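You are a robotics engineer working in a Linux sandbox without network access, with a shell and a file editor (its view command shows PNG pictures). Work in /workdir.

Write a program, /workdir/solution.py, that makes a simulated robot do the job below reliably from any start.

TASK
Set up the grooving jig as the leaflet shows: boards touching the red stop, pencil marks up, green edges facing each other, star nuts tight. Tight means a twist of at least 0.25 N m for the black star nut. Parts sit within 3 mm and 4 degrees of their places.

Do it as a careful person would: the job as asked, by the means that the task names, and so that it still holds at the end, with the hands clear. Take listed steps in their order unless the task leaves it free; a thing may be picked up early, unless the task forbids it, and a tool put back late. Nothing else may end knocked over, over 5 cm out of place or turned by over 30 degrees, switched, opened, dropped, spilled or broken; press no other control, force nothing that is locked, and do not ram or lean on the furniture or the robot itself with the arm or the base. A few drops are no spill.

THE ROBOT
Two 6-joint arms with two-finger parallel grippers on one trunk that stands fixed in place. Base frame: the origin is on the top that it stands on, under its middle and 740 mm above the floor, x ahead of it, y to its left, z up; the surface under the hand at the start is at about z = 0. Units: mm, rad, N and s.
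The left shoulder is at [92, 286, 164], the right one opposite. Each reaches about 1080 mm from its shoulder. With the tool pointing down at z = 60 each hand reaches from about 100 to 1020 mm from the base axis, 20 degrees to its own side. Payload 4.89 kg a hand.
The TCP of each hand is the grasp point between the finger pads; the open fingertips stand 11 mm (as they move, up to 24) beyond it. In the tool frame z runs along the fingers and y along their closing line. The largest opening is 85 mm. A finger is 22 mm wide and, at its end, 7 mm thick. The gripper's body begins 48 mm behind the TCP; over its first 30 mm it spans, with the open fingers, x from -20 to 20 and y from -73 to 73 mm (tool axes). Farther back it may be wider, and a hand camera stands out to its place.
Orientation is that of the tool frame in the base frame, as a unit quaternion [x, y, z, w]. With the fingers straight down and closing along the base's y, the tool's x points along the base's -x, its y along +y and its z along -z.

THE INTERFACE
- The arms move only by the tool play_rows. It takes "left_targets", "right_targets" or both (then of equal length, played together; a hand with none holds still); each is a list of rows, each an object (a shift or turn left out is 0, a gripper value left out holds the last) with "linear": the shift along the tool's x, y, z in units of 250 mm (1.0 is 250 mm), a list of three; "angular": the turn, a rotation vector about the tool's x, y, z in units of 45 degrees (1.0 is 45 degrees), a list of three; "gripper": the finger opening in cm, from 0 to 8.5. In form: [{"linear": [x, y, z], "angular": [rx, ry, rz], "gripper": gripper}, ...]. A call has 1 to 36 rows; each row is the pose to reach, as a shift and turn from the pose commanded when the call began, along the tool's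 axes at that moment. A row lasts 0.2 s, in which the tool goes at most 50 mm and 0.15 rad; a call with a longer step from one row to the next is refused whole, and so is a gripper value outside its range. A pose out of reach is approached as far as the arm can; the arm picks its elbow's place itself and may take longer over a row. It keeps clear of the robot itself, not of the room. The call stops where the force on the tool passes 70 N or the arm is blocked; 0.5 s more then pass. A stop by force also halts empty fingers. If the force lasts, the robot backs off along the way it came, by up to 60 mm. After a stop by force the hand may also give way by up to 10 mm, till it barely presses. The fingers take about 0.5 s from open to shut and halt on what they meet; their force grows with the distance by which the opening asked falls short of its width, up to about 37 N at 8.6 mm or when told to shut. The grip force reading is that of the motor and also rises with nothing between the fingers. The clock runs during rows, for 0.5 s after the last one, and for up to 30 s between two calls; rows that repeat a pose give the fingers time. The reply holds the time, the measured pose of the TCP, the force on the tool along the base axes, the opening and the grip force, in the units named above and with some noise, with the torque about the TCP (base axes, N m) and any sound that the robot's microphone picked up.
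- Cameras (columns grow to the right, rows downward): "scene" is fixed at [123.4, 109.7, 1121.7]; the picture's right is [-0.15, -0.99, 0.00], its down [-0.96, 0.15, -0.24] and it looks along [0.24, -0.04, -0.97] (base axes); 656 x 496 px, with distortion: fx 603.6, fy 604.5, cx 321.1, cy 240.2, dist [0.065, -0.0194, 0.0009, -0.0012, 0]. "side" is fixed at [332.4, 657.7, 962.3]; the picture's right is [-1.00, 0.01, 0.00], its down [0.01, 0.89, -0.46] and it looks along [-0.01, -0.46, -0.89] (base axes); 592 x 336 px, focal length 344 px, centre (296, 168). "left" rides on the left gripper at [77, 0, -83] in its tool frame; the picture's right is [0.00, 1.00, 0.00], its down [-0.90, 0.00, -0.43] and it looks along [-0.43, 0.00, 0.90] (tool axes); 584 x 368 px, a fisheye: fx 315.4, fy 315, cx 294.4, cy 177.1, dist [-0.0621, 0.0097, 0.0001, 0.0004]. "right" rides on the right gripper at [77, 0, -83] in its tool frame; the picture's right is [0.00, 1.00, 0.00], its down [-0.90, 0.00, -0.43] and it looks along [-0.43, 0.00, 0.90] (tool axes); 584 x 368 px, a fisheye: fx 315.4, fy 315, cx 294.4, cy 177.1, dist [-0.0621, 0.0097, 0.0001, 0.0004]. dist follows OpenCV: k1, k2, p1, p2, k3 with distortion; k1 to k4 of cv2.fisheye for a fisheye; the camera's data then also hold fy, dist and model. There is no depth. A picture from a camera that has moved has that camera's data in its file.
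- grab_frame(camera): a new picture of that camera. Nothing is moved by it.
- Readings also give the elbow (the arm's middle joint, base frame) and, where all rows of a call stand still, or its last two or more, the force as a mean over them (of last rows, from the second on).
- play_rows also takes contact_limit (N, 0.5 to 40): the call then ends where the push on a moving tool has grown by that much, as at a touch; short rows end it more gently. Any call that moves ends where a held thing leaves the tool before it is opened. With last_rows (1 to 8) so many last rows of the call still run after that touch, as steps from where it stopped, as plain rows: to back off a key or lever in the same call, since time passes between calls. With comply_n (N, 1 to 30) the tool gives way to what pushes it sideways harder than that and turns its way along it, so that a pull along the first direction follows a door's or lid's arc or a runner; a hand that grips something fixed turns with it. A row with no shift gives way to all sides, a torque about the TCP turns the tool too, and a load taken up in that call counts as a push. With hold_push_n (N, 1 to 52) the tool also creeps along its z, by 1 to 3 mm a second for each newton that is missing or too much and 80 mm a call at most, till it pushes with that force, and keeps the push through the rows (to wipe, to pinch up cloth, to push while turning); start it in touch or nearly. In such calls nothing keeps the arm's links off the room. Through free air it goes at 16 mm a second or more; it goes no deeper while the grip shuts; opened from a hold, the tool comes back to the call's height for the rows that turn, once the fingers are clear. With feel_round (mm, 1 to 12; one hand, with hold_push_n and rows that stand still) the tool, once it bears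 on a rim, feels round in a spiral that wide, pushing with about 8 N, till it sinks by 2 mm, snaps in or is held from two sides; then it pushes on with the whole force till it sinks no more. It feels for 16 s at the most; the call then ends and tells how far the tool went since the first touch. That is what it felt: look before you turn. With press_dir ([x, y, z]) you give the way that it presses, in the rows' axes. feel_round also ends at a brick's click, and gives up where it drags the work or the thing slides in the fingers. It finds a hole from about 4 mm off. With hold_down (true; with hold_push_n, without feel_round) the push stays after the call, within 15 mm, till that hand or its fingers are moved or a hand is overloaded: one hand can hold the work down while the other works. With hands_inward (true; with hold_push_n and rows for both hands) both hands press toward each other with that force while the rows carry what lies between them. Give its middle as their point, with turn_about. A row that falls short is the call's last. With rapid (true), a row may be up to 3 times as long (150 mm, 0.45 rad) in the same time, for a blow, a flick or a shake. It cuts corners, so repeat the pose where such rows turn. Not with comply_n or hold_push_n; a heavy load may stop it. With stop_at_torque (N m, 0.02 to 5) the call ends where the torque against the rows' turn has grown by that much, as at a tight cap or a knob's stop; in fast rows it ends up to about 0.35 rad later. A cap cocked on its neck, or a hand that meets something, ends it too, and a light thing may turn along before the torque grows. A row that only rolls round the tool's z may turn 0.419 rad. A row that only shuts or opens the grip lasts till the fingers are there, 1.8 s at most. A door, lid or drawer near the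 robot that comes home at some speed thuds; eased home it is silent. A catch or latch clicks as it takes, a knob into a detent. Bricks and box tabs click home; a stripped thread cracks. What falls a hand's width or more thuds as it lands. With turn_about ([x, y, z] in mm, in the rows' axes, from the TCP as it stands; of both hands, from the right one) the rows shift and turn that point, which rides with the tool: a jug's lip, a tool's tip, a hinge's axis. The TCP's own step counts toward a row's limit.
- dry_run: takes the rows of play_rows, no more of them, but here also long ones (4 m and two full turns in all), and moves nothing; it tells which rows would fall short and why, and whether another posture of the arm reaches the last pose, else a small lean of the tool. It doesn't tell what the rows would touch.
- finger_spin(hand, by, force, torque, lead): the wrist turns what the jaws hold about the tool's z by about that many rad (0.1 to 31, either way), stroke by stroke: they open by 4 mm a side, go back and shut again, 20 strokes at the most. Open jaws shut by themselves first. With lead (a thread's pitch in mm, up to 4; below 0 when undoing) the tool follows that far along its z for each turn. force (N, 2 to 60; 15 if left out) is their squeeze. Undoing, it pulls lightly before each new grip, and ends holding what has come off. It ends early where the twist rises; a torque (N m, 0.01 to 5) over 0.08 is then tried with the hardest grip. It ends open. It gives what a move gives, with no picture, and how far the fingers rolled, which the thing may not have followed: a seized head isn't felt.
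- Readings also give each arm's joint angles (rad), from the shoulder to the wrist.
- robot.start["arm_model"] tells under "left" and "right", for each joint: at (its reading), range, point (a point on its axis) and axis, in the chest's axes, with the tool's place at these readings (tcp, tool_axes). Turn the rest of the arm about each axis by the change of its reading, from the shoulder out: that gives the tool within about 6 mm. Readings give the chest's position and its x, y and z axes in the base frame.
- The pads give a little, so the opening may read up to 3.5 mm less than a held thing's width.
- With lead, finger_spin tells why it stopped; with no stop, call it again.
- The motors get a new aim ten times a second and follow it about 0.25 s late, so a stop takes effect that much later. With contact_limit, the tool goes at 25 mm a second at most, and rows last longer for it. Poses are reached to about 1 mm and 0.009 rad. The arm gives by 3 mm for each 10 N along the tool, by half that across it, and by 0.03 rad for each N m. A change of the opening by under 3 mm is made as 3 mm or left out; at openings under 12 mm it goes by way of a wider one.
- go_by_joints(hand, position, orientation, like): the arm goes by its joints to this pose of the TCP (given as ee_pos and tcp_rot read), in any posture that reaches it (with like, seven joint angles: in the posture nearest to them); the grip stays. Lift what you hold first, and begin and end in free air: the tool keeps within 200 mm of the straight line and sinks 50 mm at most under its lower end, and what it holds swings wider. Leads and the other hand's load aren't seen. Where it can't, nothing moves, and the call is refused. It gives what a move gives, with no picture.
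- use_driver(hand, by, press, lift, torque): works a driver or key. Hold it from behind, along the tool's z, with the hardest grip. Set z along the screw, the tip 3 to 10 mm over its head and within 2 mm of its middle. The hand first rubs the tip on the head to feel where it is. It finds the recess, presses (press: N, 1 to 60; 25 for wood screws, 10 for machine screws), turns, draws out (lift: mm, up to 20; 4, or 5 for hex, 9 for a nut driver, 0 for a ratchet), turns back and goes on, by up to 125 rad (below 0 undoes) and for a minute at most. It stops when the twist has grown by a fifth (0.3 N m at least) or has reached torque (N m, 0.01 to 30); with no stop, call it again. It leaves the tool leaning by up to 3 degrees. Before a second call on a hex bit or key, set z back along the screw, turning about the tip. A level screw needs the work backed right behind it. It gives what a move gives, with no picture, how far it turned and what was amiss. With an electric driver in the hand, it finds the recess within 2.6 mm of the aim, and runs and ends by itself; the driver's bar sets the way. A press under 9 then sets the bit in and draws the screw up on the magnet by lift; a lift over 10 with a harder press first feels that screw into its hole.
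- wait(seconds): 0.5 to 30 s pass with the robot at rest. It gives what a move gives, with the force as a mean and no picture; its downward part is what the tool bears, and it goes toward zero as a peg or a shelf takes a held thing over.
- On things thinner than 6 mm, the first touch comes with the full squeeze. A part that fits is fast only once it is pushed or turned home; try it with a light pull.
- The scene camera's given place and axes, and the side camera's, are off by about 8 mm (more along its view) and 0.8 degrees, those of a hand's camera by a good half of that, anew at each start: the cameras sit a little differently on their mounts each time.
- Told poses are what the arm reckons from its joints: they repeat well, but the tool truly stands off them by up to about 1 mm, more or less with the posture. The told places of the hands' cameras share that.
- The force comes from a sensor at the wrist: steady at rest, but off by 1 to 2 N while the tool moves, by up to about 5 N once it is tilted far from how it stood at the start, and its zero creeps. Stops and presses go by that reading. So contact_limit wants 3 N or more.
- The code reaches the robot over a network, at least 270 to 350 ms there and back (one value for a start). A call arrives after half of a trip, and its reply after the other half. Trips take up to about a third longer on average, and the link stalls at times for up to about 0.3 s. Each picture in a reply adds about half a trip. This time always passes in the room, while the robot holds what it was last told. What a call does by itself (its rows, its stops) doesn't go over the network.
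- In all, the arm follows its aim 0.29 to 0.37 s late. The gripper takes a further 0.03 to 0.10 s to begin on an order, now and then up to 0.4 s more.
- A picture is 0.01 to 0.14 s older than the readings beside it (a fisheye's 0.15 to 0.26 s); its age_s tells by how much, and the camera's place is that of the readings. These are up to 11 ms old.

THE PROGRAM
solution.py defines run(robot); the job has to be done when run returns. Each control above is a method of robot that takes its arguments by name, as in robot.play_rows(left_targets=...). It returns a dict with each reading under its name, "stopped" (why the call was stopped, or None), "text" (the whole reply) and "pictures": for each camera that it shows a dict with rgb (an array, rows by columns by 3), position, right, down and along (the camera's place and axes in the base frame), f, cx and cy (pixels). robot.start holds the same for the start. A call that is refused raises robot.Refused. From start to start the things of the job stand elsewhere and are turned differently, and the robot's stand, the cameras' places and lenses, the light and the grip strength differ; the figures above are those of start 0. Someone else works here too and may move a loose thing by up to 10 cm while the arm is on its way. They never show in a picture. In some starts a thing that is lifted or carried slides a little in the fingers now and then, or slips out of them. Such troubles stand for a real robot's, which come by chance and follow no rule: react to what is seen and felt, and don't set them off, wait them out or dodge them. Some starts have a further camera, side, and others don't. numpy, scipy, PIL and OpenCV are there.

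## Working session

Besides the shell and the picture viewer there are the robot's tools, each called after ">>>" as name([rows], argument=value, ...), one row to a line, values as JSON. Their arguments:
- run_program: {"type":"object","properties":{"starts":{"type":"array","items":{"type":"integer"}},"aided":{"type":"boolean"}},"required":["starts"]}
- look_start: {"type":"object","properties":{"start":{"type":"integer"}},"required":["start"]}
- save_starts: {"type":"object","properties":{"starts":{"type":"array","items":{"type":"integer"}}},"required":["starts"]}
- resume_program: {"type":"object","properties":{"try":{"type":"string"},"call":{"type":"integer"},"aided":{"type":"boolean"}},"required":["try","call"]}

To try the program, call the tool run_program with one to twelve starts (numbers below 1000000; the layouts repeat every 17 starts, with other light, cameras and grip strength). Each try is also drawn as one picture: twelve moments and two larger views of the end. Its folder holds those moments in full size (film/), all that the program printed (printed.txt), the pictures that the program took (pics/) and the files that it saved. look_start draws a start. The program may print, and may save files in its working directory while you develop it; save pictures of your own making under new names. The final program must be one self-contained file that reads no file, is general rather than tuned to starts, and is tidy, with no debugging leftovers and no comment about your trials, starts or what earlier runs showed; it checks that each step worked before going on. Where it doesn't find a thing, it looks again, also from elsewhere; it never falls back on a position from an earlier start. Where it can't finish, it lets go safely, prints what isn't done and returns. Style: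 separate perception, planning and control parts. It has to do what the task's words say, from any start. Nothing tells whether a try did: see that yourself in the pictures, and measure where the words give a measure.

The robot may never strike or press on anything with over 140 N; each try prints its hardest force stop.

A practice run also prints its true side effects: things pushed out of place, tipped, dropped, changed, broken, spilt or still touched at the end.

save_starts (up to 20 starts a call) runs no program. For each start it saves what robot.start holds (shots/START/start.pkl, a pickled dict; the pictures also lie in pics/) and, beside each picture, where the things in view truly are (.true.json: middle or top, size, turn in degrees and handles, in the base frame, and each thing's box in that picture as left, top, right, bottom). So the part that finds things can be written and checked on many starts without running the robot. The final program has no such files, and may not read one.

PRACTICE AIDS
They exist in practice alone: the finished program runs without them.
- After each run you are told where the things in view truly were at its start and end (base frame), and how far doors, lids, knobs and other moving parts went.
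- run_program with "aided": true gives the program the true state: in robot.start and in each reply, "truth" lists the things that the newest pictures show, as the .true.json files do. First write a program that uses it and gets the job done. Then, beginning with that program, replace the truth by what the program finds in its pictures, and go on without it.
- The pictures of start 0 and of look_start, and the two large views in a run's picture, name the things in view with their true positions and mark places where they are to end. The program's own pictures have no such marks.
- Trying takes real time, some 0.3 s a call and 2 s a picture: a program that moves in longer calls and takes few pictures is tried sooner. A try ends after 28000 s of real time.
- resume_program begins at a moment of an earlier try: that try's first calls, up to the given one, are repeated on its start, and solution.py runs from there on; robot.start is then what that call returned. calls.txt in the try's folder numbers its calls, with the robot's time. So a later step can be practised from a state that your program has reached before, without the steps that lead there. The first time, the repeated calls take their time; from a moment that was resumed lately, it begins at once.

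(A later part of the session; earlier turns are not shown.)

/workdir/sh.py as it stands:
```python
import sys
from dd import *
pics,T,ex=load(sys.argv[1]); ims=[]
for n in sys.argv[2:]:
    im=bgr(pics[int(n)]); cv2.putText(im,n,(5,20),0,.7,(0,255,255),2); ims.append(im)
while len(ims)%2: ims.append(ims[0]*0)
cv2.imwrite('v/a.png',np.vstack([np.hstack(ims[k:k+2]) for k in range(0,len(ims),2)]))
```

```bash
cd /workdir && sed -n 1,480p src/e_job.py
```

```text
# ---------------------------------------------------------------------------- going about and looking

class Scout:
    """Takes the hands about without collisions, and keeps the scene up to date from their pictures."""

    OVERVIEWS = [((330, 470), (420, 150)), ((260, 420), (340, 90), (470, 300)), ((400, 540), (280, 260), (480, 60))]
    CALIBRATION_VIEWS = [((30, 0, 230), 0, -CAMERA_LEAN), ((-30, 0, 140), 0, 0), ((0, -30, 165), 1, 0),
                         ((0, 20, 95), 1, 0), ((0, 30, 165), -1, 0), ((0, -20, 95), -1, 0)]
    HEIGHTS = {BOARD: (16, 36, 56), STRIP: (16, 36, 56), RAIL: (12, 32, 52), HARDWARE_BOARD: (9,),
               NUT: (18, 36, 54), WASHER: (19, 3, 35, 47)}    # at which a kind is looked for, the usual one first

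    def __init__(self, robot):
        self.rig, self.scene = Rig(robot), Scene()
        self.hands = self.rig.hands
        self.planner = Planner(self.scene, {side: hand.arm for side, hand in self.hands.items()})
        self.overviews = itertools.cycle(self.OVERVIEWS)
        self.oriented, self.facing, self.lost_at, self.vacant = False, 0.0, None, []

    def go(self, hand, goal, gap=None):
        """Moves the hand by a free way; fingers that are to close do so on the way, or first where room is short."""
        grip, other_arm = hand.grip, self.rig.arm_balls([OTHER_SIDE[hand.side]])
        load = grip.part.kind.solids(inverse(grip.hold)) if grip else ()
        for width in dict.fromkeys((max(hand.gap, gap or 0), hand.gap if gap is None else gap)):
            way = self.planner.space(hand.side, width, grip and grip.part, load, other_arm).route(hand.aim, goal)
            if way:
                if width < hand.gap:
                    hand.set_gap(width)
                return hand.move(*way, gap=gap)
        raise Setback("there is no free way for the arm")

    def park(self, hand):
        if length((hand.pose - PARKED[hand.side])[:3, 3]) > 10:
            self.go(hand, PARKED[hand.side], FULL_GAP)

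    def travel(self, hand, goal, gap=None):
        self.park(self.hands[OTHER_SIDE[hand.side]])
        self.planner.working = hand.side
        self.go(hand, goal, gap)

    def views(self, side, poses):
        """Pictures from those of the poses that this arm can get to."""
        pictures, space = [], self.planner.space(side, FULL_GAP)
        for pose in poses:
            if space.clearance([pose])[0] > 10:
                self.travel(self.hands[side], pose, FULL_GAP)
                pictures.append(self.hands[side].look())
        return pictures

    def look_at(self, point, height, count):
        return self.views(*self.planner.viewpoints(point, height, count, self.facing))

    def overview(self):
        """Pictures of the whole table, from other places than the last time."""
        spots, pictures = next(self.overviews), []
        for side in (self.planner.working, OTHER_SIDE[self.planner.working]):
            sign = 1 if side == "left" else -1
            own = self.views(side, [tool_pose((x, sign * y, 370), 0, -CAMERA_LEAN) for x, y in spots])
            if not self.hands[side].lens.calibrated:
                learn_table_tint(own)
            pictures += own
        return pictures

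    def get_bearings(self):
        """Finds the jig and the leaflet, calibrates both cameras on the jig, and finds the loose parts."""
        for hand in self.hands.values():
            if hand.pose[2, 3] < 360:
                hand.move(shifted(hand.aim, (-60, 0, 50)))
        for hand in self.hands.values():
            self.park(hand)
        pictures = self.overview()
        jig = find_jig(pictures)
        leaflet = None if jig is None else find_leaflet(pictures, jig)
        if leaflet is None:
            raise Setback("the jig and its leaflet are not to be seen")
        self.scene.jig, self.scene.leaflet, fits = jig, leaflet, []
        poses = [tool_pose(jig[:3, 3] * (1, 1, 0) + offset, turn * np.pi / 2, pitch)
                 for offset, turn, pitch in self.CALIBRATION_VIEWS]
        for side in (self.planner.working, OTHER_SIDE[self.planner.working]):
            close = self.views(side, poses)
            fit, share = calibrate(close, jig) if len(close) > 2 else (jig, 0.0)
            if share < 0.5:
                raise Setback("the jig does not show clearly")
            fits.append(fit)
            pictures += close
        self.scene.jig = level(*np.mean([fit[:3, 3] for fit in fits], 0), yaw_of(sum(fits)))
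        self.take_stock(pictures)
        self.oriented = True

    def note_parts(self, kind, pictures, heights, region):
        for height in heights:
            if self.scene.missing(kind) > 0:
                poses = find_parts(kind, pictures, 10 if kind.discs else 4, height, **region)
                poses = [pose for pose in poses if all(length((pose - gone)[:3, 3]) > 6 for gone in self.vacant)]
                self.scene.add(kind, poses)

    def take_stock(self, pictures):
        """Notes the loose parts anew; one that doesn't show now keeps its last place, till a close look tells."""
        before = {kind: [part.pose for part in self.scene.loose(kind)] for kind in self.HEIGHTS}
        self.scene.parts = self.scene.placed
        bench = {"centre": (340, self.scene.jig[1, 3]), "half": (400, BENCH_HALF + 35)}
        for kind, heights in self.HEIGHTS.items():
            self.note_parts(kind, pictures, heights[:1], bench)
            self.scene.add(kind, before[kind])
            self.note_parts(kind, pictures, heights[1:], bench)

    def look_round(self):
        """Takes stock from other sides than before, closely where a part was lost."""
        self.facing = wrap(self.facing + 0.55, np.pi / 2)
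        close = [] if self.lost_at is None else self.look_at(self.lost_at * (1, 1, 0), 210, 3)
        self.take_stock(close + self.overview())

    def search(self, kind):
        """Looks over the table bit by bit, outward from where a part was last lost."""
        trays = self.scene.loose(HARDWARE_BOARD) if kind.discs else []
        start = self.lost_at if self.lost_at is not None else trays[0].middle if trays else self.scene.jig[:3, 3]
        spots = np.mgrid[140:561:140, -550:551:220, 0:1].reshape(3, -1).T + self.scene.jig[:3, 3] * (0, 1, 0)
        for spot in sorted(spots, key=lambda spot: length(spot - start)):
            region = {"centre": spot[:2], "half": (200, 200)}
            self.note_parts(kind, self.look_at(spot, 150, 2), self.HEIGHTS[kind], region)
            if self.scene.loose(kind):
                return
        self.vacant = []
        raise Setback(f"no {kind.name} is to be found")

    def lose(self, part):
        """Forgets where the part is; returns the setback to raise."""
        self.scene.parts.remove(part)
        self.scene.vacate(part)
        self.lost_at = part.middle
        return Setback(f"the {part.kind.name} is not where it was")

    def examine(self, part):
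        pictures = self.look_at(part.middle, 80 if part.kind.discs else 140, 2)
        pose = measure_lying(part.kind, pictures, part.pose) if pictures else None
        if pose is None or any(Part(part.kind, pose).is_sight_of(other) for other in self.scene.placed):
            self.vacant.append(part.pose)
            raise self.lose(part)
        part.pose = pose

    def jig_in(self, picture, held=None):
        """The jig's pose as this picture shows it."""
        return fit_jig(picture, self.scene.jig, self.scene.placed + ([held] if held else []))

    def inspect(self, slots):
        """Measures the flat parts in these slots from above; returns the picture and those parts that don't show."""
        jig, middle = self.scene.jig, self.scene.jig[:3, 3] * (1, 1, 0)
        yaw = wrap(yaw_of(jig) + np.pi / 2, np.pi)
        poses = [tool_pose(middle + 20 * heading(way) + 205 * UP, way, -CAMERA_LEAN - 0.12)
                 for way in (yaw, yaw + np.pi)]
        options = (self.views(side, [pose]) for pose in poses for side in self.planner.sides_for(middle))
        pictures = next(filter(None, options), None) or self.look_at(middle, 200, 1)
        if not pictures:
            raise Setback("there is no view of the jig")
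        seen, unseen = self.jig_in(pictures[0]) @ inverse(jig), []
        for slot in slots:
            guess = self.scene.expected(slot)
            above = [other for other in self.scene.parts if other.pose[2, 3] > guess[2, 3] + 7]
            pose = measure_placed(slot.kind, pictures[0], seen @ guess, above)
            if pose is None:
                unseen.append(slot.part)
            else:
                slot.part.pose = inverse(seen) @ pose
        return pictures[0], unseen


# ---------------------------------------------------------------------------- taking, putting and pushing

class Worker(Scout):
    """The robot's manual skills."""

    def take(self, grip):
        hand, part, kind = self.hands[grip.side], grip.part, grip.part.kind
        self.planner.failed_grips.append(grip.tool_at(part.pose))
        self.travel(hand, shifted(grip.tool_at(part.pose), lift_for(kind) * UP), grip.opening)
        for height in (28, None):
            pose = measure_again(kind, hand.look(), part.pose)
            if pose is None:
                raise self.lose(part)
            part.pose = pose
            if height:
                hand.move(shifted(grip.tool_at(pose), height * UP))
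        goal, pinch = grip.tool_at(part.pose), is_pinch(kind, grip.hold)
        touched = hand.feel(shifted(goal, -7 * pinch * UP), step=2 if pinch else 4)
        if hand.pose[2, 3] < goal[2, 3] + 2.5:
            if touched:
                hand.rise(-1.2 if pinch else 0.3 + tip_reach(kind.width) - tip_reach(grip.opening))
            hand.set_gap(kind.width - (6.5 if pinch else 10))
            hand.grip = grip
        if not hand.holds:
            hand.grip = None
            hand.set_gap(grip.opening)
            raise Setback(f"the fingers did not get hold of the {kind.name}")
        self.planner.failed_grips.pop()
        grip.hold = inverse(part.pose) @ hand.pose
        for pose in self.planner.sidestep(grip):
            hand.move(grip.tool_at(pose), step=10)
            part.pose = pose
        hand.rise(self.planner.headroom(grip, part.pose))
        self.measure_hold(hand)
        return hand

    @staticmethod
    def measure_hold(hand):
        """Finds how the part sits in the fingers now; returns the picture."""
        grip, picture = hand.grip, hand.look()
        pose = measure_held(grip.part.kind, picture, picture.tool @ inverse(grip.hold)) if hand.holds else None
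        if pose is None:
            raise Setback(f"the {grip.part.kind.name} has slipped")
        grip.part.pose, grip.hold = pose, inverse(pose) @ picture.tool
        return picture

    def carry_over(self, hand, place, least):
        """Carries the held part to at least this high over the place; tells how high it is."""
        kind = hand.grip.part.kind
        height = max(least, lift_for(kind) - kind.underside(place))
        self.travel(hand, shifted(hand.grip.tool_at(place), height * UP))
        return height

    def let_go(self, hand, pose, gap):
        part, hand.grip = hand.grip.part, None
        hand.set_gap(gap)
        part.pose = pose
        hand.rise(lift_for(part.kind))

    def set_down(self, hand, place):
        grip = hand.grip
        height = self.carry_over(hand, place, 40)
        with contextlib.suppress(Setback):
            self.measure_hold(hand)
        goal, gap = grip.tool_at(place), grip.part.kind.width + RELEASE
        if not hand.holds or not self.planner.reaches(hand.side, shifted(goal, 4 * UP), gap, grip.part):
            raise Setback(f"the {grip.part.kind.name} has slipped")
        hand.move(shifted(goal, height * UP), shifted(goal, 30 * UP))
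        hand.feel(shifted(goal, -3 * UP))
        self.let_go(hand, place, grip.opening)

    def line_up(self, hand, place, height, tolerance):
        """Holds the part `height` over a place in the jig's frame; returns the tool's pose with the part there."""
        grip, kind = hand.grip, hand.grip.part.kind
        ends = [(sign * (kind.hole_offset or kind.length / 4), 0, 0) for sign in (-1, 1)]
        above = self.carry_over(hand, self.scene.jig @ place, height + 18)
        for _ in range(4):
            seen = self.jig_in(self.measure_hold(hand), grip.part) @ place
            if kind.discs:
                self.hold_true(grip)
            miss = carry(grip.part.pose, ends) - carry(shifted(seen, height * UP), ends)
            if length(miss[:, :2]).max() < tolerance and abs(miss[:, 2]).max() < 1.5:
                return shifted(hand.aim, (grip.tool_at(seen) - hand.pose)[2, 3] * UP)
            goal = grip.tool_at(seen)
            if not self.planner.reaches(hand.side, shifted(goal, 5 * UP), kind.width + RELEASE, grip.part):
                raise Setback(f"the {kind.name} can't be fitted as it is held")
            hand.move(*[shifted(goal, stop * UP) for stop in sorted({above, height}, reverse=True)])
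            above = height
        return goal

    @staticmethod
    def hold_true(grip):
        """Leaves out what little a round part seems to lean. A nut has to sit on the wrist's axis to be spun."""
        part = grip.part
        tool, middle, leans = grip.tool_at(part.pose), part.middle, slant_of(grip.hold) > np.radians(4)
        if part.kind is NUT and (leans or length(carry(inverse(tool), middle)[:2]) > 2):
            raise Setback("the star nut sits askew in the fingers")
        if not leans:
            pose = leant(part.pose, -tool[:3, 2])
            part.pose = shifted(pose, middle - carry(pose, part.kind.middle))
            grip.hold = inverse(part.pose) @ tool

    def lay(self, hand, place):
        goal = self.line_up(hand, place, 40, 0.7)
        hand.move(shifted(goal, 20 * UP))
        hand.feel(shifted(goal, -2 * UP))
        if hand.pose[2, 3] > goal[2, 3] + 4:
            raise Setback("something is in the way of the board")

    def slip_over_studs(self, hand, place):
        height = STUD_HEIGHT + 3 - hand.grip.part.kind.underside(place)
        for _ in range(3):
            goal = self.line_up(hand, place, height, 0.45)
            hand.feel(shifted(goal, (height - 7) * UP), step=2)
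            if hand.pose[2, 3] > goal[2, 3] + height - 4.5:
                hand.feel_for_hole(8)
            hand.feel(shifted(hand.aim, (goal[2, 3] - 1 - hand.aim[2, 3]) * UP))
            if hand.holds and hand.pose[2, 3] < goal[2, 3] + 2.5:
                return
            hand.rise(goal[2, 3] + height + 10 - hand.aim[2, 3])
        raise Setback(f"the {hand.grip.part.kind.name} does not go over the studs")

    def fingers_to(self, spot, gap, may_lean=True):
        """Brings the fingertips over a spot in the jig's frame; returns the hand, and its pose with them there."""
        plan = self.planner.fingertips_at(self.scene.jig @ spot, gap, may_lean)
        if plan is None:
            raise Setback("the fingers have no room")
        hand, pose = self.hands[plan[0]], plan[1]
        self.travel(hand, shifted(pose, 62 * UP), gap)
        return hand, self.jig_in(hand.look()) @ inverse(self.scene.jig) @ pose

    def push(self, start, travel, gap, force):
        """Sets the fingertips down at `start`, in the jig's frame, and pushes along its x with the force at most."""
        hand, pose = self.fingers_to(start, gap)
        way = (self.scene.jig @ start)[:3, 0]
        hand.move(shifted(pose, 18 * UP))
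        if hand.feel(pose):
            raise Setback("the fingers met something")
        hand.feel(shifted(pose, travel * way), force, 2)
        hand.move(shifted(hand.aim, -4 * way), shifted(hand.aim, 62 * UP - 4 * way))

    def press(self, spot):
        """Presses down on a spot in the jig's frame; tells how far above it the fingers were stopped."""
        hand, pose = self.fingers_to(shifted(spot, 24 * UP), 0)
        hand.move(pose)
        hand.feel(shifted(pose, -32 * UP), 12)
        height = (hand.pose - pose)[2, 3] + 24
        hand.rise(70)
        return height

    def drag(self, part, side, pose, shift):
        """Sets the shut fingers on top of a part and draws it along."""
        hand = self.hands[side]
        self.travel(hand, shifted(pose, 62 * UP), 0)
        hand.move(shifted(pose, 12 * UP))
        if not hand.feel(shifted(pose, -12 * UP)):
            raise self.lose(part)
        hand.wipe(shift, 8)
        part.pose = shifted(part.pose, shift)
        hand.rise(62)

    def clear_hands(self):
        """Gets the hands up and empty again after a setback."""
        for hand in self.hands.values():
            if hand.grip and not hand.holds:
                part, hand.grip = hand.grip.part, None
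                part.pose = hand.pose
                self.lose(part)
            if hand.pose[2, 3] < 130:
                hand.rise(130 - hand.pose[2, 3])
            if hand.grip:
                place = self.planner.resting_place(hand.grip)
                if place is None:
                    self.release(hand)
                else:
                    self.set_down(hand, place)

    def release(self, hand):
        """Lowers what the hand holds till it rests on something, and lets go."""
        part = hand.grip.part
        hand.feel(shifted(hand.aim, -hand.aim[2, 3] * UP), 10)
        self.let_go(hand, hand.pose @ inverse(hand.grip.hold), hand.grip.opening)
        self.lose(part)


# ======================================================================================
# The job
# ======================================================================================

TIGHTENING_TORQUE = 0.4
PATIENCE = 18
TROUBLES = (Setback, ValueError, IndexError, cv2.error)    # a picture that makes no sense may upset a fit


class Job:
    """The leaflet's steps, each checked before the next."""

    def __init__(self, robot):
        self.worker = Worker(robot)
        self.scene, self.planner = self.worker.scene, self.worker.planner
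        self.step, self.faults = "finding the jig and the parts", ["the last check"]

    def do(self):
        """Works through the steps; after a setback it tidies up and goes on from the first one that isn't done."""
        setbacks = Counter()
        while setbacks[self.step] < PATIENCE:
            try:
                if setbacks:
                    self.recover()
                self.work()
                break
            except TROUBLES as trouble:
                print(f"{self.step}: {trouble}")
                setbacks[self.step] += 1
        self.withdraw()
        undone = [self.scene.name_of(slot) for slot in self.scene.slots if not slot.checked] + self.faults
        print("Not done: " + ", ".join(undone) if undone else "The jig is set up.")

    def work(self):
        fitters = {BOARD: self.lay_board, STRIP: self.fit_strip, RAIL: self.fit_rail,
                   WASHER: self.fit_washer, NUT: self.fit_nut}
        if not self.worker.oriented:
            self.worker.get_bearings()
        for slot in self.scene.slots:
            if not slot.checked:
                self.step = self.scene.name_of(slot)
                fitters[slot.kind](slot)
                slot.checked = True
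        self.step = "the last check"
        self.faults = list(self.board_faults())

    def recover(self):
        self.worker.clear_hands()
        if self.worker.oriented:
            self.worker.look_round()

    def withdraw(self):
        with contextlib.suppress(*TROUBLES):
            self.worker.clear_hands()
        for hand in self.worker.hands.values():
            with contextlib.suppress(*TROUBLES):
                if hand.grip:
                    self.worker.release(hand)
                self.worker.park(hand)

    # ------------------------------------------------------------------------ fetching

    def fetch(self, slot, pose):
        """Takes a part for the slot in a grip that suits `pose`, in the jig's frame.

        Returns the hand and that pose, turned as suits the grip; or None once the slot is found filled."""
        places = [self.scene.jig @ pose @ level(yaw=turn) for turn in slot.turns]
        for _ in range(8):
            if slot.part:
                return None
            if not self.scene.loose(slot.kind):
                self.worker.search(slot.kind)
            part = self.planner.handiest(self.scene.loose(slot.kind), places)
            self.worker.examine(part)
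            if self.scene.adopt(part):
                continue
            plan = self.planner.transfer(part, places)
            if plan:
                return self.worker.take(plan[0]), inverse(self.scene.jig) @ plan[1]
            self.ease(part, places)
        raise Setback(f"the {slot.kind.name} does not come to lie well")

    def ease(self, part, places):
        """Makes a part easier to take: lays it down afresh, or a neighbour that hems it in, or draws it clear."""
        plan = self.planner.regrip(part, places)
        for other in self.planner.neighbours(part):
            if plan is None:
                self.worker.examine(other)
                plan = self.planner.regrip(other)
        if plan:
            return self.worker.set_down(self.worker.take(plan[0]), plan[1])
        self.planner.failed_grips.clear()
        plan = self.planner.drag(part)
        if plan is None:
            raise Setback(f"the fingers can't get at the {part.kind.name}")
        return self.worker.drag(part, *plan)

    def fill(self, slot, release, put):
        """Fetches a part, has `put` bring it to the pose `release` in the jig's frame, and lets it go there."""
        fetched = self.fetch(slot, release)
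        if fetched:
            hand, place = fetched
            put(hand, place)
            self.scene.occupy(slot, hand.grip.part)
            fall = (slot.pose - place)[2, 3] * UP
            self.worker.let_go(hand, self.scene.jig @ shifted(place, fall), slot.kind.width + RELEASE)

    def see_to(self, slots):
        """Checks from above that the flat parts in these slots lie there; those under others can't have left."""
        unseen = self.worker.inspect(slots)[1]
        for slot in slots:
            if slot.kind is BOARD and any(rail.part for rail in self.scene.slots_of(RAIL)):
                continue
            if slot.part in unseen:
                raise self.worker.lose(slot.part)
            if not self.scene.fits(slot.part, slot):
                self.scene.vacate(slot.part)
                raise Setback(f"a {slot.kind.name} lies beside its place")

    def seat(self, slot):
        """Checks a strip or a rail; where it seems to hang on a stud, presses it down and feels if it lies flat."""
        self.see_to([slot])
        off = inverse(self.scene.jig @ slot.pose) @ slot.part.pose
        for end in (level(x=sign * 0.55 * slot.kind.hole_offset) for sign in (-1, 1)):
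            if (off @ end)[2, 3] > 2 and self.worker.press(slot.pose @ end) > 1.5:
                raise Setback("it does not lie flat")
        slot.part.pose = self.scene.jig @ slot.pose
```

```bash
cd /workdir && sed -n 480,600p src/e_job.py && cat src/d_control.py && grep -n "def fits" -A28 src/c_plan.py && grep -n "def adopt" -B2 -A22 src/c_plan.py && cat dbg.py expf.py
```

```text
    # ------------------------------------------------------------------------ the steps

    def lay_board(self, slot):
        """Lays a board a little off its place, where the fingers have room; if they have none, lets it go above it."""
        boards = self.scene.slots_of(BOARD)
        fenced = self.scene.slots_of(STRIP)[boards.index(slot)].part is not None
        crowded = any(other.part and abs(self.scene.misfit(other.part, other)[0][1]) < 7.5 for other in boards)
        offset = (-8.5, (0.7 if fenced else 9.5) * np.sign(slot.pose[1, 3]), (GRIP_DEPTH + 2) * (fenced or crowded))
        self.fill(slot, shifted(slot.pose, offset), self.worker.lay)
        self.see_to([other for other in boards if other.part])

    def square_boards(self):
        """Pushes the boards together, clear of the strips' places, and up to the stop."""
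        for slack in (0.8, 0.8, 0.8, 1.5, 1.5):
            self.see_to(self.scene.slots_of(BOARD))
            pushes = self.planner.squaring_pushes(slack)
            if not pushes:
                return
            for slot, start, travel, gap in pushes:
                self.worker.push(start, travel, gap, 8)
                self.scene.note_push(slot, start)
        raise Setback("the boards do not lie together at the stop")

    def fit_strip(self, slot):
        """A strip is let go above its place, as the boards leave no room for the inner finger."""
        if not slot.part:
            self.square_boards()
        self.fill(slot, shifted(slot.pose, (GRIP_DEPTH + 2) * UP), self.worker.slip_over_studs)
        self.seat(slot)

    def fit_rail(self, slot):
        self.fill(slot, slot.pose, self.worker.slip_over_studs)
        self.seat(slot)

    def fit_washer(self, slot):
        self.fill(slot, shifted(slot.pose, 5 * UP), self.worker.slip_over_studs)
        self.see_on_stud(slot)

    def see_on_stud(self, slot):
        """Checks that a washer or nut sits on its stud; tells how far above its place it is."""
        part = slot.part
        pictures = self.worker.look_at(part.middle, 80, 2)
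        pose = measure_on_stud(part.kind, pictures, self.scene.jig @ slot.pose) if pictures else None
        if pose is None:
            raise self.worker.lose(part)
        part.pose = pose
        if not self.scene.fits(part, slot):
            self.scene.vacate(part)
            raise Setback("it lies beside its stud")
        return (pose - self.scene.jig @ slot.pose)[2, 3]

    def fit_nut(self, slot):
        if not any(other.part for other in self.scene.slots_of(NUT)):
            self.square_boards()
        fetched = self.fetch(slot, slot.pose)
        if fetched:
            hand, place = fetched
            goal = self.worker.line_up(hand, place, 11, 0.45)
            if not hand.feel(shifted(goal, 2 * UP), step=2) or not hand.holds:
                raise Setback("the nut did not meet the stud")
            self.scene.occupy(slot, hand.grip.part)
            slot.part.pose, hand.grip = self.scene.jig @ place, None
        else:
            hand = self.fingers_round(slot)
        tight = self.screw_down(hand)
        hand.rise(50, 58)
        if self.see_on_stud(slot) > 3.5:
            self.unscrew(slot)
            raise Setback("the nut did not run down the thread")
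        if not tight:
            raise Setback("the nut is not tight")

    def fingers_round(self, slot):
        """Brings the open fingers round the nut that sits on this stud."""
        top = slot.pose[2, 3] + max(self.see_on_stud(slot), 0)
        tips = level(*slot.pose[:2, 3], top - 13 - tip_reach(NUT.width) + tip_reach(58))
        hand, pose = self.worker.fingers_to(tips, 58, False)
        hand.move(shifted(pose, 20 * UP))
        if hand.feel(pose):
            raise Setback("the fingers met something")
        return hand

    @staticmethod
    def screw_down(hand):
        """Spins the nut till a fresh grip finds it tight."""
        turned = 0.0
        for _ in range(7):
            rolled, tight = hand.spin(31, TIGHTENING_TORQUE)
            turned += rolled
            if tight and rolled < 1 or turned > 55:
                return tight
        return False

    def unscrew(self, slot):
        hand, part = self.fingers_round(slot), slot.part
        for _ in range(3):
            if abs(hand.gap - NUT.width) > 5:
                hand.spin(-31, 2 * TIGHTENING_TORQUE)
        if abs(hand.gap - NUT.width) < 5:
            self.scene.vacate(part)
            hand.grip = Grip(hand.side, part, next(straight_holds(NUT)), 58)

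    def board_faults(self):
        """Yields what is amiss with the boards in the finished jig."""
        picture, unseen = self.worker.inspect(self.scene.slots_of(BOARD))
        for slot in self.scene.slots_of(BOARD):
            if slot.part in unseen or length(self.scene.misfit(slot.part, slot)[0][:2]) > 2.5:
                yield f"{self.scene.name_of(slot)} at the stop"
            elif not pencil_marks_show(picture, slot.part.pose):
                yield f"{self.scene.name_of(slot)} with its pencil marks up"


def run(robot):
    Job(robot).do()


# ======================================================================================
# Control
# ======================================================================================

ROW_SHIFT, ROW_TURN, ROWS_PER_CALL = 45.0, 0.14, 36


class Setback(Exception):
    """Something did not go as planned."""


class Hand:
    """One arm with its gripper and camera. Moves are given as poses of the tool."""

    def __init__(self, rig, side):
        self.rig, self.side = rig, side
        self.lens = Lens(rig.robot.start["pictures"][side])
        self.arm = ArmModel(rig.robot.start["arm_model"][side], rig.robot.start["chest position"])
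        self.aim, self.grip = self.pose, None

    def read(self, name):
        return self.rig.reply[f"{self.side}_{name}"]

    @property
    def pose(self):
        return rigid(self.read("ee_pos"), Rotation.from_quat(self.read("tcp_rot")).as_rotvec())

    @property
    def gap(self):
        return self.read("finger_gap")

    @property
    def holds(self):
        return self.grip is not None and abs(self.gap - self.grip.part.kind.width) < 5

    def track_aim(self, goal):
        """Rows count from the pose last commanded, which the arm meets but for a little friction."""
        miss = inverse(goal) @ self.pose
        share = 0.25 if length(miss[:3, 3]) < 0.9 and length(turn_of(miss)) < 0.008 else 1.0
        self.aim = goal @ rigid(share * miss[:3, 3], share * turn_of(miss))

    def play(self, poses, gap=None, **options):
        """Runs through the poses, one a row; tells why it stopped, or None."""
        for first in range(0, len(poses), ROWS_PER_CALL):
            batch = poses[first:first + ROWS_PER_CALL]
            steps = inverse(poses[first - 1] if first else self.aim) @ np.array(batch)
            opening = {} if gap is None else {"gripper": float(np.clip(gap, 0, FULL_GAP)) / 10}
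            rows = [dict(opening, linear=(step[:3, 3] / 250).tolist(), angular=(turn_of(step) / (np.pi / 4)).tolist())
                    for step in steps]
            stopped = self.rig.call("play_rows", **{f"{self.side}_targets": rows}, **options)["stopped"]
            self.track_aim(batch[-1])
            if stopped:
                return stopped
        return None

    def move(self, *goals, gap=None, step=ROW_SHIFT):
        """Goes through the goals in free air; an arm that lags is given time."""
        for way in (goals, goals[-1:]):
            stopped = self.play(self.arm.rows_through([self.aim, *way], step, ROW_TURN) + [way[-1]], gap)
            miss = inverse(way[-1]) @ self.pose
            if stopped:
                raise Setback(stopped)
            if length(miss[:3, 3]) < 6 and length(turn_of(miss)) < 0.06:
                return
        raise Setback("the arm did not get there")

    def feel(self, goal, force=4.0, step=4.0):
        """Moves gently toward the goal; tells whether something stopped the tool."""
        return bool(self.play(self.arm.rows_through([self.aim, goal], step, ROW_TURN), contact_limit=force))

    def rise(self, height, gap=None):
        self.move(shifted(self.aim, height * UP), gap=gap, step=25)

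    def set_gap(self, gap):
        self.play([self.aim] * 2, gap)

    def feel_for_hole(self, force):
        self.play([self.aim] * 3, hold_push_n=force, feel_round=3)
        self.aim = self.pose

    def wipe(self, shift, force):
        """Moves the tool along a surface while it presses on it."""
        self.play(self.arm.rows_through([self.aim, shifted(self.aim, shift)], 4, ROW_TURN), hold_push_n=force)
        self.aim = self.pose

    def spin(self, angle, torque):
        """Turns a nut with the fingers; tells how far they rolled and whether the twist reached the torque."""
        reply = self.rig.call("finger_spin", hand=self.side, by=angle, force=15, torque=torque,
                              lead=THREAD_PITCH * np.sign(angle))
        self.aim = self.pose
        return abs(reply["fingers rolled"]), "torque asked for" in (reply["stopped"] or "")

    def look(self):
        data = self.rig.call("grab_frame", camera=self.side)["pictures"][self.side]
        return Picture(data, self.lens, self.pose, self.gap, self.rig.arm_balls())


class Rig:
    """The robot, its newest readings and its two hands."""

    def __init__(self, robot):
        self.robot, self.reply = robot, robot.start
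        self.hands = {side: Hand(self, side) for side in PARKED}

    def call(self, name, **arguments):
        try:
            reply = getattr(self.robot, name)(**arguments)
        except self.robot.Refused as refusal:
            raise Setback(f"the robot refused: {refusal}") from refusal
        self.reply = {**self.reply, **reply}
        return reply

    def arm_balls(self, sides=PARKED):
        return np.concatenate([self.hands[side].arm.balls(self.hands[side].pose[None])[0] for side in sides])
236:    def fits(self, part, slot):
237-        """Whether the part lies in the slot, or so that pushing, pressing or screwing will get it there."""
238-        shift, turn = self.misfit(part, slot)
239-        if part.kind is BOARD:
240-            outward = shift[1] * np.sign(slot.pose[1, 3])
241-            return -115 < shift[0] < 2 and -4 < outward < 15 and abs(shift[2]) < 3 and turn < 0.06
242-        sinks = part.kind.underside(inverse(self.jig) @ part.pose) < STUD_HEIGHT + (2 if part.kind is NUT else -1)
243-        return length(shift[:2]) < 3.5 and shift[2] > -3 and sinks and turn < (0.3 if part.kind.discs else 0.15)
244-
245-    def adopt(self, part):
246-        """Counts a loose part as placed if it lies in an empty slot."""
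247-        for slot in self.slots_of(part.kind):
248-            if slot.part is None and self.fits(part, slot):
249-                self.occupy(slot, part)
250-                break
251-        return part.placed
252-
253-    def note_push(self, slot, start):
254-        """Moves the slot's board to where a push along the x of `start` has brought it."""
255-        lies = inverse(self.jig) @ slot.part.pose
256-        axis = int(abs(start[1, 0]) > 0.5)
257-        lies[axis, 3] = slot.pose[axis, 3] - 10 * (slot.pose[0, 3] - lies[0, 3] > 22)
258-        slot.part.pose = self.jig @ (level(*lies[:3, 3]) if axis else lies)
259-
260-    def things(self, without=None):
261-        """All that stands on the table, as (frame, boxes in that frame) pairs."""
262-        groups = [(np.eye(4), self.MAST)]
263-        if self.leaflet is None:
264-            return groups + [(np.eye(4), self.UNSEEN)]
243-        return length(shift[:2]) < 3.5 and shift[2] > -3 and sinks and turn < (0.3 if part.kind.discs else 0.15)
244-
245:    def adopt(self, part):
246-        """Counts a loose part as placed if it lies in an empty slot."""
247-        for slot in self.slots_of(part.kind):
248-            if slot.part is None and self.fits(part, slot):
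249-                self.occupy(slot, part)
250-                break
251-        return part.placed
252-
253-    def note_push(self, slot, start):
254-        """Moves the slot's board to where a push along the x of `start` has brought it."""
255-        lies = inverse(self.jig) @ slot.part.pose
256-        axis = int(abs(start[1, 0]) > 0.5)
257-        lies[axis, 3] = slot.pose[axis, 3] - 10 * (slot.pose[0, 3] - lies[0, 3] > 22)
258-        slot.part.pose = self.jig @ (level(*lies[:3, 3]) if axis else lies)
259-
260-    def things(self, without=None):
261-        """All that stands on the table, as (frame, boxes in that frame) pairs."""
262-        groups = [(np.eye(4), self.MAST)]
263-        if self.leaflet is None:
264-            return groups + [(np.eye(4), self.UNSEEN)]
265-        half = LEAFLET_WIDTH / 2 + 5
266-        groups += [(self.jig, self.JIG_BLOCKS + self.STUD_BLOCKS + self.WALL),
267-                   (self.leaflet @ rigid(turn=(0, -LEAFLET_SLOPE, 0)), ((0, -half, -200), (LEAFLET_LENGTH, half, 3)))]


# ---- debugging harness (not part of the solution)
import pickle as _pk, time as _tm, traceback as _tb
np.set_printoptions(precision=2,suppress=True,linewidth=220)
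_LOG=[]; _PICS=[]; _G={}
_LOGF=[]
def note(*a):
    if not _LOGF: _LOGF.append(open('log.txt','w',buffering=1))
    _LOGF[0].write(' '.join(str(x) for x in a)+'\n')
def keep(*a):
    with open('dump.pkl','ab') as f: _pk.dump(a,f)
def _fmt(v):
    if isinstance(v,np.ndarray) and v.shape==(4,4): return '<%s y%.2f t%.2f>'%(' '.join('%.2f'%x for x in v[:3,3]),np.degrees(yaw_of(v)),np.degrees(min(tilt_of(v),np.pi-tilt_of(v)) if _G.get('fold') else tilt_of(v)))
    if isinstance(v,Slot): return 'slot:'+v.kind.name+str(v.pose[:2,3].round())
    if isinstance(v,(tuple,list)): return '('+', '.join(_fmt(x) for x in v[:10])+')'
    if isinstance(v,(float,np.floating)): return '%.2f'%v
    if isinstance(v,Kind): return v.name
    if isinstance(v,Part): return v.kind.name+_fmt(v.pose)
    if isinstance(v,Grip): return 'Grip(%s %s hold%s o%.0f)'%(v.side,_fmt(v.part),_fmt(v.hold),v.opening)
    if isinstance(v,Hand): return v.side
    if isinstance(v,Picture): return 'pic%s'%getattr(v,'n','')
    if isinstance(v,(str,int,bool,np.bool_,type(None))): return str(v)[:160]
    if isinstance(v,np.ndarray) and v.size<8: return str(v)
    return type(v).__name__
_call=Rig.call
def _c(self,name,**k):
    _G['n']=_G.get('n',0)+1
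    try: r=_call(self,name,**k)
    except Exception as e: note('  #%d'%_G['n'],name,'REFUSED',e); raise
    if 'truth' in r and r['truth']:
        keep('truth',_G['n'],[{q:t[q] for q in t if q in('name','centre','yaw','tilt')} for t in r['truth']])
    if name!='grab_frame':
        side=k.get('hand') or ('left' if 'left_targets' in k else 'right'); h=self.hands[side]; rows=k.get(side+'_targets',[])
        o={a:b for a,b in k.items() if not a.endswith('targets') and a!='hand'}
        note('  #%d t%.1f'%(_G['n'],self.reply['time_s']),name if name!='play_rows' else '',side[0],'%dr'%len(rows),o or '',_fmt(h.pose),'F',np.array(h.read('force')),'T',np.array(h.read('ft_torque')),'gap',h.gap,h.read('grip_force'),('STOP '+r['stopped'][:150]) if r.get('stopped') else '')
        extra=[l for l in r.get('text','').split('\n') if l.strip() and not l.startswith(('left_','right_','time_s','chest','stopped'))]
        extra=[l for l in extra if 'joints allow' not in l]
        if extra: note('      TEXT',' | '.join(extra)[:500])
    return r
Rig.call=_c
_look=Hand.look
def _l(self):
    p=_look(self); p.n=len(_PICS); p.side=self.side; _PICS.append(0); keep('pic',dict(raw=cv2.imencode('.png',p.raw.astype(np.uint8))[1],told=p.told,tool=p.tool,gap=p.gap,balls=p.arm_balls,side=p.side),dict(focal=p.lens.focal,centre=p.lens.centre,terms=p.lens.terms,correction=p.lens.correction,tint=p.lens.table_tint)); note('  #%d look %s pic%d'%(_G['n'],self.side,p.n),_fmt(p.tool)); return p
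Hand.look=_l
def trace(owner,*names):
    for name in names:
        get=(lambda n:owner.get(n)) if isinstance(owner,dict) else (lambda n:getattr(owner,n,None))
        if get(name) is None: continue
        def mk(f,name):
            def w(*a,**k):
                args=', '.join(_fmt(x) for x in a[(0 if isinstance(owner,dict) else 1):])
                if not isinstance(owner,dict): note('>',name,args)
                t=_tm.process_time()
                try: r=f(*a,**k)
                except Setback as e: note('! Setback in',name,e); raise
                if isinstance(owner,dict): note('  =',name,args,'->',_fmt(r),'%.1fs'%(_tm.process_time()-t))
                elif r is not None: note('<',name,_fmt(r))
                return r
            return w
        w=mk(get(name),name)
        if isinstance(owner,dict): owner[name]=w
        else: setattr(owner,name,w)
trace(globals(),'find_jig','find_leaflet','calibrate','find_flat','find_round','fit_held_flat','fit_lying','refit_round','measure_lying','measure_again','measure_placed')
_fj=fit_jig
def fit_jig(p,g,parts):
    r=_fj(p,g,parts); note('  = fit_jig',_fmt(inverse(g)@r)); return r
trace(Worker,'take','line_up','set_down','push','press','release','slip_over_studs','lay','drag')
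trace(Scout,'search','examine')
trace(Planner,'regrip','drag')
trace(Job,'see_to','see_on_stud','square_boards','unscrew','fingers_round','recover')
_ins=Scout.inspect
def _i(self,*a):
    r=_ins(self,*a); note('INSPECT',' '.join(p.kind.name[-5:]+_fmt(inverse(self.scene.jig)@p.pose) for p in self.scene.placed if not p.kind.discs),'unseen',len(r[1])); return r
Scout.inspect=_i
_ts=Scout.take_stock
def _t(self,p):
    _ts(self,p); keep('extra',dict(jig=self.scene.jig,leaflet=self.scene.leaflet)); note('STOCK',' '.join(p.kind.name[-5:]+'(%.0f %.0f %.0f y%.0f t%.0f)'%(*p.pose[:3,3],np.degrees(yaw_of(p.pose)),np.degrees(tilt_of(p.pose))) for p in self.scene.parts if not p.placed))
Scout.take_stock=_t
_go=Scout.go
def _g(self,hand,goal,gap=None):
    try: _go(self,hand,goal,gap)
    except Setback as e:
        if 'free way' in str(e): note('NOWAY',hand.side,_fmt(hand.aim),_fmt(goal)); keep('noway',_G['n'],hand.side,hand.aim,goal,hand.gap,gap,hand.grip and (hand.grip.part.kind.name,hand.grip.hold),self.scene.things(hand.grip and hand.grip.part),self.rig.arm_balls([OTHER_SIDE[hand.side]]))
        raise
Scout.go=_g
def print(*a): note('PRINT',*a)
def run(robot):
    import builtins,resource
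    try: Job(robot).do()
    except Exception: note(_tb.format_exc()); builtins.print(_tb.format_exc()[-500:])
    note('PRINT cpu %d s, %d MB'%(_tm.process_time(),resource.getrusage(0).ru_maxrss//1024))
```

```bash
cd /workdir && python3 sh.py 035_start161 160 161 162 163 164 165; grep -n "" runs/035_start161/log.txt | sed -n '/washer 1/,+5p' | head -20; cat lg.py
```

```text
import sys,glob,re
L=open(glob.glob('/workdir/runs/%s/log.txt'%sys.argv[1])[0]).read().split('\n'); a,b=int(sys.argv[2]),int(sys.argv[3]); n=0; W=int(sys.argv[4]) if len(sys.argv)>4 else 190
for l in L:
    m=re.match(r'  #(\d+)',l)
    if m: n=int(m.group(1))
    if a<=n<=b:
        l=re.sub(r'(\d\.\d)\d',r'\1',l) if not l.startswith('  =') else re.sub(r'(\d\d\.\d)\d',r'\1',l)
        l=re.sub(r' T \[[^\]]*\]','',l).replace("'contact_limit'",'cl').replace('the force on the tool changed by as much as was asked','contact').replace('stopped in ','')
        if len(sys.argv)>5 and not re.search(sys.argv[5],l): continue
        print(re.sub(' +',' ',l)[:W])
```

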